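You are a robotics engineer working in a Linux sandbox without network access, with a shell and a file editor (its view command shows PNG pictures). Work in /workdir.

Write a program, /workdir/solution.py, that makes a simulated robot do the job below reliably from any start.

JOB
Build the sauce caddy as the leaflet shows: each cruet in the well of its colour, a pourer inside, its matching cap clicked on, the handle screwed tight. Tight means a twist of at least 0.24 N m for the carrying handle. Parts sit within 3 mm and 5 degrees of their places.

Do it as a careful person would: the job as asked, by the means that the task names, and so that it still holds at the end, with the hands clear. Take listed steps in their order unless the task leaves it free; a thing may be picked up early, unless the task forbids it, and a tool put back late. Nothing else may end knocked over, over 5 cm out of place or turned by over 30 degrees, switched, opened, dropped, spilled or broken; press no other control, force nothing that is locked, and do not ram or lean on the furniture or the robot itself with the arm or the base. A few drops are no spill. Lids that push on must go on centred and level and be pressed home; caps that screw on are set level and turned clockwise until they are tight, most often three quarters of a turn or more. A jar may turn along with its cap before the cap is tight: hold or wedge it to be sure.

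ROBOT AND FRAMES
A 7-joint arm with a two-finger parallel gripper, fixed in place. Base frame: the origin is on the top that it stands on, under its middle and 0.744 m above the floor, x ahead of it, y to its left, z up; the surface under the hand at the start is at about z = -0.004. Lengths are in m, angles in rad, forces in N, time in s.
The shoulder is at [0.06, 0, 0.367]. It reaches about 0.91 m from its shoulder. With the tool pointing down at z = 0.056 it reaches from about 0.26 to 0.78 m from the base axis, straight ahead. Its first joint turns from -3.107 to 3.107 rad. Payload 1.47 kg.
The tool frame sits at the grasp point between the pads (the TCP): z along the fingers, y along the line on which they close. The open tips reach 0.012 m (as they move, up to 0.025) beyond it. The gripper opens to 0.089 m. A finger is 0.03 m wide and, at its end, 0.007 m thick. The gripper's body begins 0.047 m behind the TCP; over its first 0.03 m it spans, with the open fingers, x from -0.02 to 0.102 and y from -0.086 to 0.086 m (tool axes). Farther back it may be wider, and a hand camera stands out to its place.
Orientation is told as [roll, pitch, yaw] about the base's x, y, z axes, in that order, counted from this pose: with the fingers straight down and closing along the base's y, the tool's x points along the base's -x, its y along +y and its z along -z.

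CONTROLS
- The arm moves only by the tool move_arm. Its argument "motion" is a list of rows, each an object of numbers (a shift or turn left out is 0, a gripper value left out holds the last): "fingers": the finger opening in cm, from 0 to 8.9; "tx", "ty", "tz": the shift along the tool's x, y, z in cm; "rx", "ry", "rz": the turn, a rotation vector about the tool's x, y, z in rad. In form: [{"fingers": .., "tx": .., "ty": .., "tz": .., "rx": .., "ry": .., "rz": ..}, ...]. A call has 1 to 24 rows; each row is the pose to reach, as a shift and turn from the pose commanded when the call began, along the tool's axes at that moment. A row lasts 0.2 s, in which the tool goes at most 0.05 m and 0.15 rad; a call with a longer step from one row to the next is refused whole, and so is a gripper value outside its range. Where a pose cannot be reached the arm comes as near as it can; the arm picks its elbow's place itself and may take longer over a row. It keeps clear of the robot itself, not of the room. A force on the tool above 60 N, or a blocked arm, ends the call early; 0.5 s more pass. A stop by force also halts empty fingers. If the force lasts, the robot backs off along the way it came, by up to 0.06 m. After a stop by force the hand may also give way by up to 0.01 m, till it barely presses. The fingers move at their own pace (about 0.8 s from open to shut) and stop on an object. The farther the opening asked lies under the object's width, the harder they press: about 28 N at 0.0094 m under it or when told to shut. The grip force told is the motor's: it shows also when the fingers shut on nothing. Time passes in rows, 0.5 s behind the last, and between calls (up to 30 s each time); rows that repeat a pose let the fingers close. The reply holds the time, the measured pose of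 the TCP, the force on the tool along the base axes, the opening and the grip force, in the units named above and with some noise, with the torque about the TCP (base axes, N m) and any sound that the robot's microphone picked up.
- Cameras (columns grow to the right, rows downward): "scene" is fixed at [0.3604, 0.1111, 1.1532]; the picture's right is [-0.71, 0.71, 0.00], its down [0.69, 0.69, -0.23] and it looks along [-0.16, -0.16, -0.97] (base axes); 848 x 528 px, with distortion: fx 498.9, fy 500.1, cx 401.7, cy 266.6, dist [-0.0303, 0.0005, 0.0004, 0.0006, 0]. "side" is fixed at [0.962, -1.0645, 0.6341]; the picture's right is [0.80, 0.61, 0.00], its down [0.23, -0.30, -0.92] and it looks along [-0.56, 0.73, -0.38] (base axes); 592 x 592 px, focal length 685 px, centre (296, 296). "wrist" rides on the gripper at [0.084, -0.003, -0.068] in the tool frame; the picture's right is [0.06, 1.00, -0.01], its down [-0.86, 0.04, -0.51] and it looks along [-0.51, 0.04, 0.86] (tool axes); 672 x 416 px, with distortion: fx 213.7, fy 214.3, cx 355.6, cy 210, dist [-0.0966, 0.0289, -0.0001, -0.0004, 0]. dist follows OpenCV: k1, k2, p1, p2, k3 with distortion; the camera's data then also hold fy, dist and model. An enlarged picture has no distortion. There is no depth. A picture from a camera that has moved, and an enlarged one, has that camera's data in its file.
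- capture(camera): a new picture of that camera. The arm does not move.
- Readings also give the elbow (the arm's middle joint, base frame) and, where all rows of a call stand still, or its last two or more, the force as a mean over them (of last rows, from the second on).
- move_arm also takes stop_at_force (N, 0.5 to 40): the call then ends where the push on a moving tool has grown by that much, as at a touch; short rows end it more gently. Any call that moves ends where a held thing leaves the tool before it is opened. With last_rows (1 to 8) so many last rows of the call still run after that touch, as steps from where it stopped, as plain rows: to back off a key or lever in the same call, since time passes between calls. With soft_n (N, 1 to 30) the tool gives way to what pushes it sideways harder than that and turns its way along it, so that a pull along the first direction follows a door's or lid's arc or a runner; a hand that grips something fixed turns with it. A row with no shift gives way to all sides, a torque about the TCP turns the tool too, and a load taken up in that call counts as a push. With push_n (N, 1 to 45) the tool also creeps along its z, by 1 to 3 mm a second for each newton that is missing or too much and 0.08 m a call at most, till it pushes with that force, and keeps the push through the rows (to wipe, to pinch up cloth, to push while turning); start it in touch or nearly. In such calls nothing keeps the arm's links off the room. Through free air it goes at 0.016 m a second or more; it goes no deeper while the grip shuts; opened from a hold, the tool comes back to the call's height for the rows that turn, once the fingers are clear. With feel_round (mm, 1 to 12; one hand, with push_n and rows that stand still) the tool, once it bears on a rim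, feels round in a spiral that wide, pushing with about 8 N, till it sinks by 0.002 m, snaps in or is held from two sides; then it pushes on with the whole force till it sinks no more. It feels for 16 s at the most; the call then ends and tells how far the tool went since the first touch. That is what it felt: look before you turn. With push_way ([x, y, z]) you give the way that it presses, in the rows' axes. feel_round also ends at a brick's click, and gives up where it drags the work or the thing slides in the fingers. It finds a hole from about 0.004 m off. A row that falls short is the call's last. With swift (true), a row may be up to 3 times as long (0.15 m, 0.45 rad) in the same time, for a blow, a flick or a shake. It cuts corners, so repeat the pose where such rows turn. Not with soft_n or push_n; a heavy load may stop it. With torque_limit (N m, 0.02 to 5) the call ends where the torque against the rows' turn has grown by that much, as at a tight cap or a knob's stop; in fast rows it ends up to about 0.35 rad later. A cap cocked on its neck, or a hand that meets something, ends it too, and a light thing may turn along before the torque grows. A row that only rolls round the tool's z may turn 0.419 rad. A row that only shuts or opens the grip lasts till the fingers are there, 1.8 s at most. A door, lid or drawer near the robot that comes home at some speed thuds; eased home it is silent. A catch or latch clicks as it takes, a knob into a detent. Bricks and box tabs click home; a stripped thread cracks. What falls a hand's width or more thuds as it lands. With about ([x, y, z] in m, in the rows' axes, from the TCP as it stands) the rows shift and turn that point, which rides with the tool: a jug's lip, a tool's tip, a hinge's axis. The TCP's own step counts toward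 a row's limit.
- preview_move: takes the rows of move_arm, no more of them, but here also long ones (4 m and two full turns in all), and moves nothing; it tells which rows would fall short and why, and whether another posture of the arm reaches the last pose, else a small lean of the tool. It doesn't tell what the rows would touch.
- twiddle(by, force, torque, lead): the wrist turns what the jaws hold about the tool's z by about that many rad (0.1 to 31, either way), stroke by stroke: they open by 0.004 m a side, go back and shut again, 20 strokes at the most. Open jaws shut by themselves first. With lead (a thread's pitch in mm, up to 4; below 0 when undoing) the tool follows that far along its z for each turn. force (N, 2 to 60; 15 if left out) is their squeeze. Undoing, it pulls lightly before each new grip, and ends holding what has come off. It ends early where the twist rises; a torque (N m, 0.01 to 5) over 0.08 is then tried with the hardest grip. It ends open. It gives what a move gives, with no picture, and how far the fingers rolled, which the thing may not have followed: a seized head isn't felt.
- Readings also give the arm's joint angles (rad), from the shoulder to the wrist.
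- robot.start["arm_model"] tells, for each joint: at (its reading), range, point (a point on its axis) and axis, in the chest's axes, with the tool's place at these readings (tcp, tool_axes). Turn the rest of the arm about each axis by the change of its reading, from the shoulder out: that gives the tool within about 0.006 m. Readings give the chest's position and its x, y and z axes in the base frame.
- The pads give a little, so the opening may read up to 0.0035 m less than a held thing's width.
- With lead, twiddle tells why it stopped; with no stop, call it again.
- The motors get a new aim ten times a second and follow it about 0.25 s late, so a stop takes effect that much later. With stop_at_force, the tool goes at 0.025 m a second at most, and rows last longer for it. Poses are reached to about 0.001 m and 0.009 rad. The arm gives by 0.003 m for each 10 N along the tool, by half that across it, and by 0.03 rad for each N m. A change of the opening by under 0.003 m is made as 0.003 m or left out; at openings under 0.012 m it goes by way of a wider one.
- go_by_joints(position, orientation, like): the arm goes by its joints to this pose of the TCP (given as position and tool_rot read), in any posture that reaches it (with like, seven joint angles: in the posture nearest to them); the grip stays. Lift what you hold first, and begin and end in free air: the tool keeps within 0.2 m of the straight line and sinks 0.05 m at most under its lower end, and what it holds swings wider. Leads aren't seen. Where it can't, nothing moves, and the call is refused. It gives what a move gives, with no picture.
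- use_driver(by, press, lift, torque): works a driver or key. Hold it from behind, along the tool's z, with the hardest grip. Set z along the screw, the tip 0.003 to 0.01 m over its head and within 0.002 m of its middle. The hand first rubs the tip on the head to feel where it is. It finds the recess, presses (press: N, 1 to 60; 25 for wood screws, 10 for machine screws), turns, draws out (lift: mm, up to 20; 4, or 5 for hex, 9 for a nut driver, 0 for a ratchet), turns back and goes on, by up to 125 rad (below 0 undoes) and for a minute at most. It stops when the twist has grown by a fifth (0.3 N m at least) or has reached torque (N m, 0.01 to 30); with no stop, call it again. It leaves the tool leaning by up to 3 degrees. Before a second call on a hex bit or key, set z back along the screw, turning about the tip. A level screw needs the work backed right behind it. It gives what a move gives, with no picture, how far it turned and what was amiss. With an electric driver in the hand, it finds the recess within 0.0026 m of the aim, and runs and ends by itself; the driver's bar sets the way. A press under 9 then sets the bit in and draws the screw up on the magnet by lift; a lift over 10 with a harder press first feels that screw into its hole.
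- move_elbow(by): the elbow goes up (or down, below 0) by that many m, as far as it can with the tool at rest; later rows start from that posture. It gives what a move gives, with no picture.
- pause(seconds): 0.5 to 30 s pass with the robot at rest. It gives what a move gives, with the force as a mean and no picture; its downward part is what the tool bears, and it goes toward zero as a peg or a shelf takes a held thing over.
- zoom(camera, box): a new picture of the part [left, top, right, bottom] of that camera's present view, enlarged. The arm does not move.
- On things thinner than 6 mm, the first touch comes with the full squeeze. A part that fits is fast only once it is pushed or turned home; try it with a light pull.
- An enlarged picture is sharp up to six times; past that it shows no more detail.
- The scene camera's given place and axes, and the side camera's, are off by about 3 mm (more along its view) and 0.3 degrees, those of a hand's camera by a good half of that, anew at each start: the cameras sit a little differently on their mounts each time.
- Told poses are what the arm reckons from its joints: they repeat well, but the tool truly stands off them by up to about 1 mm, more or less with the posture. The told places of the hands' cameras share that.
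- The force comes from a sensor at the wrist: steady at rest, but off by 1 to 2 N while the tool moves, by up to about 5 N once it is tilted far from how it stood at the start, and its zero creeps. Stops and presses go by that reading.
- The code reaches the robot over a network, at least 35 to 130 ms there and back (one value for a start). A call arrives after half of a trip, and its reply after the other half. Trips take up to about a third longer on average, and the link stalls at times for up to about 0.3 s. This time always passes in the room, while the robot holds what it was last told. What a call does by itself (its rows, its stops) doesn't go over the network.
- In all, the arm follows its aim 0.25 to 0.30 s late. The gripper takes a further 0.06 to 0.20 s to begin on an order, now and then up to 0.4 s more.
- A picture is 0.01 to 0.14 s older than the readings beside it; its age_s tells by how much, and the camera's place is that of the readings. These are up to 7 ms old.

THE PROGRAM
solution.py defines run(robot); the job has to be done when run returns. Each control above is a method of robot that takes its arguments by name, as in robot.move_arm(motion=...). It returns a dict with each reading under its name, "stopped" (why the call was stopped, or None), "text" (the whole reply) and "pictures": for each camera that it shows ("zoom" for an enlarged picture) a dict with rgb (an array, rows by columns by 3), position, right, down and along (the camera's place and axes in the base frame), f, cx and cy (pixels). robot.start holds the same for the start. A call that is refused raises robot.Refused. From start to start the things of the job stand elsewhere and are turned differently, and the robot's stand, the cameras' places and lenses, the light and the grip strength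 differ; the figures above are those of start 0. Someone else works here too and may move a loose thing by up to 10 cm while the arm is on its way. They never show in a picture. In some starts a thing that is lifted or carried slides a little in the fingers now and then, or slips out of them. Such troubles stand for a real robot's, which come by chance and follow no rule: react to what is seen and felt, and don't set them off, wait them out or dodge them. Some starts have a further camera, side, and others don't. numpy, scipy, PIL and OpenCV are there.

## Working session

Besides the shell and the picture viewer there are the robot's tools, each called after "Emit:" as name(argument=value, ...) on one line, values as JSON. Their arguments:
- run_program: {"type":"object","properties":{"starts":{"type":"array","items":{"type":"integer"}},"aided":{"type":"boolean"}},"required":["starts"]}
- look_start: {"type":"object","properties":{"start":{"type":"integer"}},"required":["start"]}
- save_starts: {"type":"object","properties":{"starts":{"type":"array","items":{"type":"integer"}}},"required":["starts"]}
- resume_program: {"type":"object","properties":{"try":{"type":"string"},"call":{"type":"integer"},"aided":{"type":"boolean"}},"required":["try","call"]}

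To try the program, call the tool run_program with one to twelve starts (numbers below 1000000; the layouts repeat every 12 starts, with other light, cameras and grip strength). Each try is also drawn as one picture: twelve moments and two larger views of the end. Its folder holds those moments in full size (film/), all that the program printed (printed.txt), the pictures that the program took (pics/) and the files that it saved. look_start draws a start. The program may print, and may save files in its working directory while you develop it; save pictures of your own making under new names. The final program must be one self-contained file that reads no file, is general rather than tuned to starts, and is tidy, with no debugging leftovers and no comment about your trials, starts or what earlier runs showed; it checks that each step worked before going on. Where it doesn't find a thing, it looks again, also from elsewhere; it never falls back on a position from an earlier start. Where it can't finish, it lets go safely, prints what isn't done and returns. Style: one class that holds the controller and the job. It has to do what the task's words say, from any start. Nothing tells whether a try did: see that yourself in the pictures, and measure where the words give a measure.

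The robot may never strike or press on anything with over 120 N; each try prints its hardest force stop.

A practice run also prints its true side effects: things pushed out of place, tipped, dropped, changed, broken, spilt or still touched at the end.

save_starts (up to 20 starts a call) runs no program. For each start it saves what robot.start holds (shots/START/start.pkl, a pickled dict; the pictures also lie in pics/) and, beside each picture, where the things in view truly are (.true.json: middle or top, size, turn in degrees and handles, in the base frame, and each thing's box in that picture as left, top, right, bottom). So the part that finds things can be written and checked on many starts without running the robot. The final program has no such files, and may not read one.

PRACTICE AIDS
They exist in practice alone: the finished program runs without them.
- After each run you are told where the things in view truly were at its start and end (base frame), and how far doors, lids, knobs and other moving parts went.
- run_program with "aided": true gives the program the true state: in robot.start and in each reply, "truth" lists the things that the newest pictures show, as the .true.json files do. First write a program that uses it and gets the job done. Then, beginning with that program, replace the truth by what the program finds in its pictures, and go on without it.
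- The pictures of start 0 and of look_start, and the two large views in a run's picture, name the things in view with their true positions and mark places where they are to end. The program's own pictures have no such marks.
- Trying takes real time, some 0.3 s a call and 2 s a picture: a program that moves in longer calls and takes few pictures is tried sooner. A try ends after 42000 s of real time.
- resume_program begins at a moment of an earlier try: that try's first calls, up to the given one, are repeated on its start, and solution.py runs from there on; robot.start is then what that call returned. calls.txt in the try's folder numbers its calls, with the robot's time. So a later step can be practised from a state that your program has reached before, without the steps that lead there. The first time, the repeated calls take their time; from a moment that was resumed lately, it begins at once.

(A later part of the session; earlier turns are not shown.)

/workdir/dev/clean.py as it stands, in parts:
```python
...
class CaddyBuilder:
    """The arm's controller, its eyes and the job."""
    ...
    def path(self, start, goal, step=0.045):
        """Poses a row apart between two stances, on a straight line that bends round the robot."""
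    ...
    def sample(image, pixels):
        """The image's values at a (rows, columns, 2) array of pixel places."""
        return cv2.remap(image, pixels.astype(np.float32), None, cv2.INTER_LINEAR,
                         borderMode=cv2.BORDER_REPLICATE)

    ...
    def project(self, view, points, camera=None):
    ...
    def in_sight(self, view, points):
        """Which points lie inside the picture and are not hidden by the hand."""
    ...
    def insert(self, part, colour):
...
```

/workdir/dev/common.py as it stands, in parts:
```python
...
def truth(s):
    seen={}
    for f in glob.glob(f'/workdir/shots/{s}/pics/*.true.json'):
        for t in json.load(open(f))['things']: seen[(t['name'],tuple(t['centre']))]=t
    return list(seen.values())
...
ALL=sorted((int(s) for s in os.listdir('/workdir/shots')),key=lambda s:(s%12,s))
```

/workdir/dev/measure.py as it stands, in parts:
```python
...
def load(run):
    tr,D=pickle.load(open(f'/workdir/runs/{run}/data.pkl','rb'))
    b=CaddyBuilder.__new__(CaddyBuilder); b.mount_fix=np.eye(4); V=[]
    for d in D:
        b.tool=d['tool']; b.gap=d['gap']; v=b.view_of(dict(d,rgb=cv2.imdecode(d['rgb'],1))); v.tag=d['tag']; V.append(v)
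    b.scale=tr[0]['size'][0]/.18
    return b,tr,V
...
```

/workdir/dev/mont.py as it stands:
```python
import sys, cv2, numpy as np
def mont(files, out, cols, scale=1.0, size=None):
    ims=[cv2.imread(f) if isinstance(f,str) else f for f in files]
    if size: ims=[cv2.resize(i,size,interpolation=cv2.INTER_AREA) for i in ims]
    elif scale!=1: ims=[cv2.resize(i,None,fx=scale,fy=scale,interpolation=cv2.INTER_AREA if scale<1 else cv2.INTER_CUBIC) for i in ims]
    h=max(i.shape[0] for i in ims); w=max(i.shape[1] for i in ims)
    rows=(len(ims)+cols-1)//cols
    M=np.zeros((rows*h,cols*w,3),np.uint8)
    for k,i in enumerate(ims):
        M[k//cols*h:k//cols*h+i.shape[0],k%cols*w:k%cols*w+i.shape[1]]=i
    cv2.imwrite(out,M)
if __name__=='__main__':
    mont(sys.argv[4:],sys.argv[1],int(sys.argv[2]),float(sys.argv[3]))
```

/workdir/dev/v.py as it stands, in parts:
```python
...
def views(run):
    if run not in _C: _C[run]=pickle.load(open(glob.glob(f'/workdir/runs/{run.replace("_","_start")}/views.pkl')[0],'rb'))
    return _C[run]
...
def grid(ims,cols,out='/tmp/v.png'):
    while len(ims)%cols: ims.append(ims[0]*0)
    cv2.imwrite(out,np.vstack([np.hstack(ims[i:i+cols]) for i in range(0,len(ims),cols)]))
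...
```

View /workdir/start0/pics/000_scene.png

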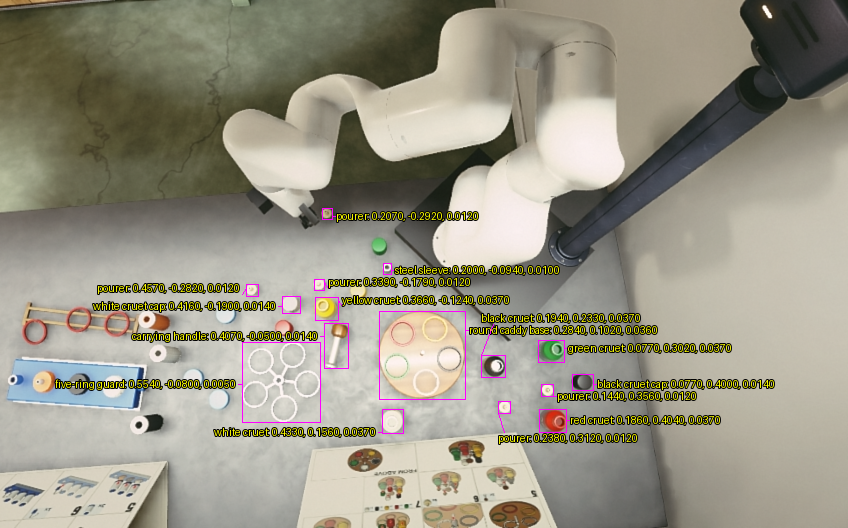

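```bash
cd /workdir && grep -E "TOT|STOP|ANG|heard" runs/013_start0/log.txt | cut -c1-330
```

```text
 327.3 #241 TOT 4.7097 0.156
 342.1 #246 TOT 9.415 0.1551
 356.7 #251 TOT 14.123 0.1553
 371.9 #256 TOT 18.8402 0.1554
 389.8 #262 TOT 23.5475 0.1542
 396.9 #267 . m24 {'push_n': 4, 'torque_limit': 0.08} P[0.284, 0.102, 0.156, 2.303, -0.0] g35.6 F [-0.7, -0.8, 0.8] Mz -0.14 q -1.6 -0.2 1.9 2.5 -2.8 -0.6 -1.2 ; STOP stopped in row 3: the torque grew by the amount asked; the commanded pose is now the measured one
 398.0 #267 TOT 23.674 0.1564
 405.3 #275 ANG 0.0186 [0.09 -0.01 0.17] [-3.1 -3.6 21.9]
 406.1 #276 ANG 0.0345 [0.02 0.01 0.23] [-3.0 -3.6 22.4]
 406.9 #277 ANG 0.0555 [0.0 -0.06 0.24] [-3.5 -3.3 22.2]
 407.7 #278 ANG 0.0728 [0.03 -0.03 0.27] [-3.3 -3.4 22.0]
 408.5 #279 ANG 0.092 [0.01 -0.02 0.31] [-3.0 -3.6 22.1]
 409.3 #280 ANG 0.1174 [-0.02 -0.09 0.18] [-3.4 -3.8 21.5]
 410.1 #281 ANG 0.1297 [-0.01 -0.06 0.3] [-2.3 -3.3 18.7]
 410.9 #282 ANG 0.1502 [-0.05 -0.08 0.33] [-1.1 -1.6 17.9]
 411.7 #283 ANG 0.1682 [0.03 -0.05 0.37] [-2.1 -3.6 18.8]
 412.5 #284 ANG 0.1876 [0.09 0.04 0.39] [0.0 -2.3 17.8]
 413.4 #285 ANG 0.2082 [0.03 0.04 0.46] [-1.6 -4.0 19.0]
 414.2 #286 ANG 0.2312 [-0.02 -0.03 0.52] [-0.2 -1.3 17.6]
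 415.0 #287 ANG 0.2484 [0.13 -0.02 0.54] [-0.1 -1.3 17.5]
 415.8 #288 ANG 0.2634 [-0.03 0.04 0.58] [0.3 -1.4 16.9]
 416.6 #289 ANG 0.281 [0.05 0.05 0.53] [0.1 -1.5 17.4]
 417.4 #290 ANG 0.3045 [-0.16 -0.03 0.57] [0.6 -1.3 13.5]
 418.2 #291 ANG 0.3225 [0.05 0.09 0.67] [1.5 -1.9 12.9]
 419.0 #292 ANG 0.3397 [0.13 0.22 0.42] [1.5 -2.1 13.3]
 419.8 #293 ANG 0.3585 [0.21 0.18 0.51] [1.5 -1.8 13.0]
 420.6 #294 ANG 0.3785 [-0.01 0.02 0.78] [1.5 -1.2 12.3]
 421.4 #295 ANG 0.4025 [0.03 0.06 0.67] [1.4 -1.2 12.6]
 422.2 #296 ANG 0.4222 [0.03 0.09 0.66] [1.8 -1.4 12.3]
 423.0 #297 ANG 0.4382 [0.07 0.08 0.61] [1.5 -1.4 12.4]
 423.8 #298 ANG 0.4662 [0.07 0.04 0.62] [1.7 -1.2 12.0]
 424.6 #299 ANG 0.4819 [0.03 -0.05 0.61] [2.0 -1.4 8.4]
 425.4 #300 ANG 0.5035 [0.08 0.02 0.63] [2.3 -1.7 8.3]
 426.3 #301 ANG 0.5243 [0.09 0.09 0.59] [2.4 -1.4 8.8]
 427.1 #302 ANG 0.5424 [0.09 0.04 0.59] [2.6 -1.4 8.4]
 427.9 #303 ANG 0.5662 [0.07 0.04 0.57] [2.4 -1.1 7.8]
 428.7 #304 ANG 0.5853 [0.14 0.06 0.54] [2.2 -1.9 8.5]
 429.5 #305 ANG 0.6054 [0.15 0.04 0.52] [2.0 -1.7 8.5]
 430.3 #306 ANG 0.6291 [0.16 0.09 0.48] [2.4 -1.8 8.3]
 431.1 #307 ANG 0.645 [0.06 0.0 0.41] [1.8 -1.2 8.9]
 431.9 #308 ANG 0.6668 [0.1 0.0 0.47] [2.1 -1.4 8.7]
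 432.7 #309 ANG 0.6916 [0.17 0.07 0.41] [2.7 -1.4 5.3]
 433.5 #310 ANG 0.7108 [0.08 0.02 0.45] [1.6 -1.8 5.9]
 434.3 #311 ANG 0.7317 [0.12 0.0 0.38] [2.5 -0.6 5.4]
 435.1 #312 ANG 0.7506 [0.2 0.19 0.33] [2.0 -2.9 5.5]
 435.9 #313 ANG 0.7743 [0.08 0.07 0.28] [2.2 -2.8 6.3]
 436.7 #314 ANG 0.7963 [0.06 0.05 0.31] [2.3 -2.4 5.8]
```

```bash
cd /workdir && cat dev/common.py; ls shots | tr '\n' ' '; python3 - <<'P'
import glob,json,numpy as np,pickle
for s in sorted(int(x.split('/')[1]) for x in glob.glob('shots/*')):
    if s>=24: break
    T={}
    for f in glob.glob(f'shots/{s}/pics/*.true.json'):
        d=json.load(open(f))
        d=d if isinstance(d,list) else d.get('things',d)
        for t in d:
            T[(t['name'],tuple(t.get('middle',t.get('top',[0,0,0]))))]=t
    b=[k[1] for k in T if 'caddy base' in k[0]]
    rs=sorted((round(float(np.hypot(k[1][0]-.06,k[1][1])),2),k[0].split()[-1]) for k in T if any(w in k[0] for w in('cruet','pourer','sleeve','five','carrying')))
    print(s,b[:1],[round(float(np.hypot(x[0]-.06,x[1])),3) for x in b[:1]],rs[:3],rs[-1:])
st=pickle.load(open('shots/0/start.pkl','rb')); print(st['arm_model'])
P
```

```text
import json,pickle,os,sys,glob,numpy as np,cv2
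sys.path.insert(0,'/workdir/dev'); sys.path.insert(0,'/workdir')
from mont import mont
def shot(s): return pickle.load(open(f'/workdir/shots/{s}/start.pkl','rb'))
def truth(s):
    seen={}
    for f in glob.glob(f'/workdir/shots/{s}/pics/*.true.json'):
        for t in json.load(open(f))['things']: seen[(t['name'],tuple(t['centre']))]=t
    return list(seen.values())
def loadpic(f):
    p=json.load(open(f[:-4]+'.json'))
    for k in ('position','right','down','along','dist'):
        if k in p: p[k]=np.array(p[k],float)
    p['rgb']=cv2.imread(f)[:,:,::-1].copy()
    return p
def proj(p,X):
    X=np.asarray(X,float)-p['position']
    z=X@p['along']; x=X@p['right']/z; y=X@p['down']/z
    if 'dist' in p:
        k1,k2,p1,p2,k3=p['dist']; r=x*x+y*y; g=1+r*(k1+r*(k2+r*k3))
        x,y=x*g+2*p1*x*y+p2*(r+2*x*x),y*g+p1*(r+2*y*y)+2*p2*x*y
    return np.stack([p['f']*x+p['cx'],p.get('fy',p['f'])*y+p['cy']],-1)
def ortho(p,z,x0=-.3,x1=.8,y0=-.8,y1=.7,res=.002):
    xs=np.arange(x1,x0,-res); ys=np.arange(y1,y0,-res)
    X=np.stack(np.broadcast_arrays(xs[:,None],ys[None,:],z),-1)
    uv=proj(p,X).astype(np.float32)
    return cv2.remap(p['rgb'][:,:,::-1],uv[...,0],uv[...,1],cv2.INTER_LINEAR)
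ALL=sorted((int(s) for s in os.listdir('/workdir/shots')),key=lambda s:(s%12,s))
0 1 10 11 12 13 14 15 16 17 18 19 2 20 21 22 23 24 25 26 27 28 29 3 30 31 32 33 34 35 4 5 500000 500001 500002 500003 500004 500005 500006 500007 500008 500009 500010 500011 6 7 8 9 0 [(0, 0, 0)] [0.06] [(0.06, 'cap'), (0.06, 'cap'), (0.06, 'cruet')] [(0.06, 'sleeve')]
1 [(0, 0, 0)] [0.06] [(0.06, 'cap'), (0.06, 'cap'), (0.06, 'cruet')] [(0.06, 'sleeve')]
2 [(0, 0, 0)] [0.06] [(0.06, 'cap'), (0.06, 'cap'), (0.06, 'cruet')] [(0.06, 'sleeve')]
3 [(0, 0, 0)] [0.06] [(0.06, 'cap'), (0.06, 'cap'), (0.06, 'cruet')] [(0.06, 'sleeve')]
4 [(0, 0, 0)] [0.06] [(0.06, 'cap'), (0.06, 'cap'), (0.06, 'cruet')] [(0.06, 'sleeve')]
5 [(0, 0, 0)] [0.06] [(0.06, 'cap'), (0.06, 'cap'), (0.06, 'cruet')] [(0.06, 'sleeve')]
6 [(0, 0, 0)] [0.06] [(0.06, 'cap'), (0.06, 'cap'), (0.06, 'cruet')] [(0.06, 'sleeve')]
7 [(0, 0, 0)] [0.06] [(0.06, 'cap'), (0.06, 'cap'), (0.06, 'cruet')] [(0.06, 'sleeve')]
8 [(0, 0, 0)] [0.06] [(0.06, 'cap'), (0.06, 'cap'), (0.06, 'cruet')] [(0.06, 'sleeve')]
9 [(0, 0, 0)] [0.06] [(0.06, 'cap'), (0.06, 'cap'), (0.06, 'cruet')] [(0.06, 'sleeve')]
10 [(0, 0, 0)] [0.06] [(0.06, 'cap'), (0.06, 'cap'), (0.06, 'cruet')] [(0.06, 'sleeve')]
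11 [(0, 0, 0)] [0.06] [(0.06, 'cap'), (0.06, 'cap'), (0.06, 'cruet')] [(0.06, 'sleeve')]
12 [(0, 0, 0)] [0.06] [(0.06, 'cap'), (0.06, 'cap'), (0.06, 'cruet')] [(0.06, 'sleeve')]
13 [(0, 0, 0)] [0.06] [(0.06, 'cap'), (0.06, 'cap'), (0.06, 'cruet')] [(0.06, 'sleeve')]
14 [(0, 0, 0)] [0.06] [(0.06, 'cap'), (0.06, 'cap'), (0.06, 'cruet')] [(0.06, 'sleeve')]
15 [(0, 0, 0)] [0.06] [(0.06, 'cap'), (0.06, 'cap'), (0.06, 'cruet')] [(0.06, 'sleeve')]
16 [(0, 0, 0)] [0.06] [(0.06, 'cap'), (0.06, 'cap'), (0.06, 'cruet')] [(0.06, 'sleeve')]
17 [(0, 0, 0)] [0.06] [(0.06, 'cap'), (0.06, 'cap'), (0.06, 'cruet')] [(0.06, 'sleeve')]
18 [(0, 0, 0)] [0.06] [(0.06, 'cap'), (0.06, 'cap'), (0.06, 'cruet')] [(0.06, 'sleeve')]
19 [(0, 0, 0)] [0.06] [(0.06, 'cap'), (0.06, 'cap'), (0.06, 'cruet')] [(0.06, 'sleeve')]
20 [(0, 0, 0)] [0.06] [(0.06, 'cap'), (0.06, 'cap'), (0.06, 'cruet')] [(0.06, 'sleeve')]
21 [(0, 0, 0)] [0.06] [(0.06, 'cap'), (0.06, 'cap'), (0.06, 'cap')] [(0.06, 'sleeve')]
22 [(0, 0, 0)] [0.06] [(0.06, 'cap'), (0.06, 'cap'), (0.06, 'cruet')] [(0.06, 'sleeve')]
23 [(0, 0, 0)] [0.06] [(0.06, 'cap'), (0.06, 'cap'), (0.06, 'cruet')] [(0.06, 'sleeve')]
{'at': [-0.95976, -0.37542, 0.07138, 2.58518, 0.03281, 0.93183, 2.22948], 'range': [[-3.05433, 3.05433], [-2.02458, 2.05949], [-3.05433, 3.05433], [-0.05236, 3.15905], [-3.05433, 3.05433], [-1.65806, 3.10669], [-3.05433, 3.05433]], 'point': [[0.06, 0.0, 0.0], [0.06, 0.0, 0.0], [-0.0017, 0.088, 0.2726], [0.0294, 0.0503, 0.2918], [0.2277, -0.2022, 0.1496], [0.2277, -0.2022, 0.1496], [0.2741, -0.2623, 0.0526]], 'axis': [[0.0, 0.0, 1.0], [0.819, 0.5737, 0.0], [-0.2104, 0.3004, 0.9303], [0.7789, 0.6266, -0.0261], [0.4907, -0.6349, -0.5967], [0.7913, 0.6115, 0.0001], [-0.0002, 0.0005, -1.0]], 'slides': [False, False, False, False, False, False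, False], 'tcp': [0.2741, -0.2622, -0.0972], 'tool_axes': [[-1.0, 0.0008, 0.0002], [0.0008, 1.0, 0.0005], [-0.0002, 0.0005, -1.0]]}
```

```bash
cd /workdir && python3 - <<'P'
import sys; sys.path.insert(0,'dev')
from common import *
for L in range(12):
    out=[]
    for s in [x for x in ALL if x%12==L]:
        T=truth(s)
        b=[t['centre'] for t in T if 'caddy base' in t['name']]
        rs=sorted((round(float(np.hypot(t['centre'][0]-.06,t['centre'][1])),2),t['name'].split()[-1]) for t in T if any(w in t['name'] for w in('cruet','pourer','steel sleeve','five','carrying')))
        out.append('%s r%.3f %s'%(np.round(b[0][:2],2).tolist(),np.hypot(b[0][0]-.06,b[0][1]),'%.2f%s'%rs[0]) if b else '-')
    print(L,' | '.join(out))
P
```

```text
0 [0.28, 0.1] r0.246 0.17sleeve | [0.28, 0.1] r0.246 0.17sleeve | [0.28, 0.1] r0.246 0.17sleeve | [0.28, 0.1] r0.246 0.17sleeve
1 [0.36, 0.09] r0.316 0.22cruet | [0.36, 0.09] r0.316 0.22cruet | [0.36, 0.09] r0.316 0.22cruet | [0.36, 0.09] r0.316 0.22cruet
2 [0.31, -0.11] r0.276 0.17cruet | [0.31, -0.11] r0.276 0.17cruet | [0.31, -0.11] r0.276 0.17cruet | [0.31, -0.11] r0.276 0.17cruet
3 [0.28, -0.29] r0.362 0.19cruet | [0.28, -0.29] r0.362 0.19cruet | [0.28, -0.29] r0.362 0.19cruet | [0.28, -0.29] r0.362 0.19cruet
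4 [0.3, -0.29] r0.380 0.14cruet | [0.3, -0.29] r0.380 0.14cruet | [0.3, -0.29] r0.379 0.14cruet | [0.3, -0.29] r0.379 0.14cruet
5 [0.29, -0.29] r0.372 0.16cap | [0.29, -0.29] r0.371 0.16cap | [0.29, -0.29] r0.372 0.16cap | [0.29, -0.29] r0.372 0.16cap
6 [0.3, -0.25] r0.351 0.21pourer | [0.3, -0.25] r0.351 0.21pourer | [0.3, -0.25] r0.351 0.21pourer | [0.3, -0.25] r0.351 0.21pourer
7 [0.3, -0.28] r0.370 0.15cruet | [0.3, -0.28] r0.370 0.15cruet | [0.3, -0.28] r0.370 0.15cruet | [0.3, -0.28] r0.370 0.15cruet
8 [0.26, -0.31] r0.369 0.19cruet | [0.26, -0.31] r0.369 0.19cruet | [0.26, -0.31] r0.369 0.19cruet | [0.26, -0.31] r0.369 0.19cruet
9 [0.31, 0.12] r0.279 0.12sleeve | [0.31, 0.12] r0.279 0.12sleeve | [0.31, 0.12] r0.279 0.12sleeve | [0.31, 0.12] r0.279 0.12sleeve
10 [0.33, -0.13] r0.299 0.15cruet | [0.33, -0.13] r0.299 0.15cruet | [0.33, -0.13] r0.299 0.15cruet | [0.33, -0.13] r0.299 0.15cruet
11 [0.42, 0.03] r0.363 0.15cruet | [0.42, 0.03] r0.363 0.15cruet | [0.42, 0.03] r0.363 0.15cruet | [0.42, 0.03] r0.363 0.15cruet
```

```bash
cd /workdir && ls runs && cat > /tmp/m.py <<'P'
import sys; sys.path.insert(0,'/workdir/dev')
from v import *
ims=[]
for run in sys.argv[1:]:
    SN=pickle.load(open(glob.glob(f'/workdir/runs/{run.replace("_","_start")}/states.pkl')[0],'rb'))
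    a,d=pickle.loads(SN[min(k for k in SN if k!='ov')])
    b=CaddyBuilder.__new__(CaddyBuilder); vars(b).update(d)
    xs=np.arange(.85,-.15,-.003); ys=np.arange(.65,-.85,-.003)
    X=np.stack(np.broadcast_arrays(xs[:,None],ys[None,:],b.table),-1)
    free=np.zeros(X.shape[:2],bool); img=np.zeros((*X.shape[:2],3)); best=np.full(X.shape[:2],9.)
    for v in SN['ov']:
        s=b.in_sight(v,X); u=b.project(v,X)
        free|=s&(b.sample(v.bare,u)>.5)
        rgb=cv2.imdecode(views(run)[v.n]['rgb'],1)[:,:,::-1]
        dist=np.linalg.norm(X-v.told[:3,3],axis=2); m=s&(dist<best); best[m]=dist[m]; img[m]=b.sample(rgb.copy(),u)[m]
    img[~free]=img[~free]*.6+np.array([0,0,100])
    e=(X[...,:2]@b.work_area[:,:2].T+b.work_area[:,2]).max(2); img[abs(e)<.002]=(255,0,0)
    ims.append(img.astype(np.uint8))
grid(ims,2)
P
python3 /tmp/m.py $(ls runs | grep -E "^(008|009|010|011)" | sed 's/_start/_/')
```

```text
002_start4
005_start1
006_start1
007_start1
008_start10
008_start12
008_start16
008_start2
008_start29
008_start3
008_start31
008_start32
008_start35
008_start500005
008_start6
008_start9
009_start0
009_start10
009_start2
009_start3
010_start0
010_start10
010_start2
011_start0
011_start10
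011_start2
012_start0
013_start0Traceback (most recent call last):
  File "/tmp/m.py", line 5, in <module>
    SN=pickle.load(open(glob.glob(f'/workdir/runs/{run.replace("_","_start")}/states.pkl')[0],'rb'))
                        ~~~~~~~~~~~~~~~~~~~~~~~~~~~~~~~~~~~~~~~~~~~~~~~~~~~~~~~~~~~~~~~~~~^^^
IndexError: list index out of range
```

View /tmp/v.png

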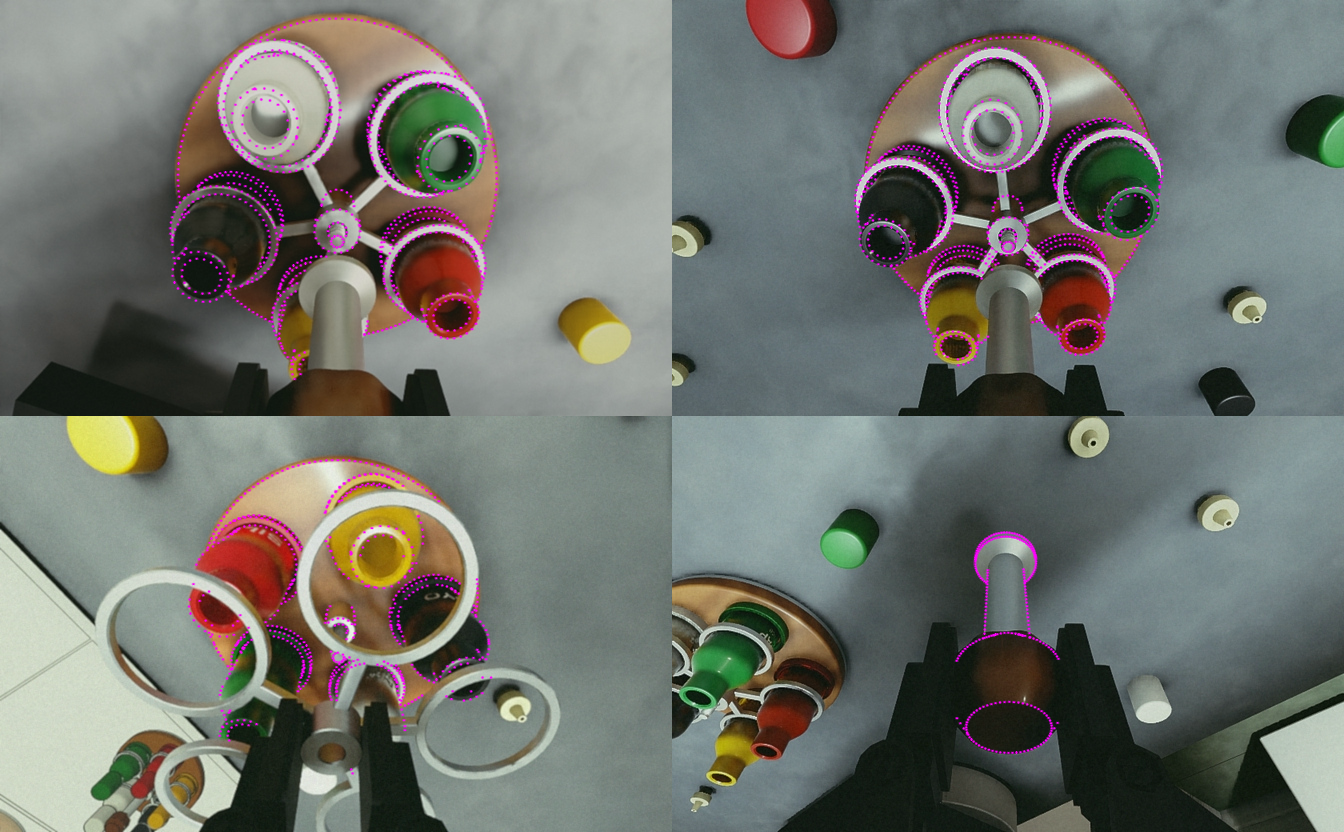

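```bash
cd /workdir && python3 /tmp/m.py 011_0 011_10 011_2; ls runs/*/states.pkl
```

```text
runs/010_start0/states.pkl
runs/010_start10/states.pkl
runs/010_start2/states.pkl
runs/011_start0/states.pkl
runs/011_start10/states.pkl
runs/011_start2/states.pkl
runs/012_start0/states.pkl
runs/013_start0/states.pkl
```

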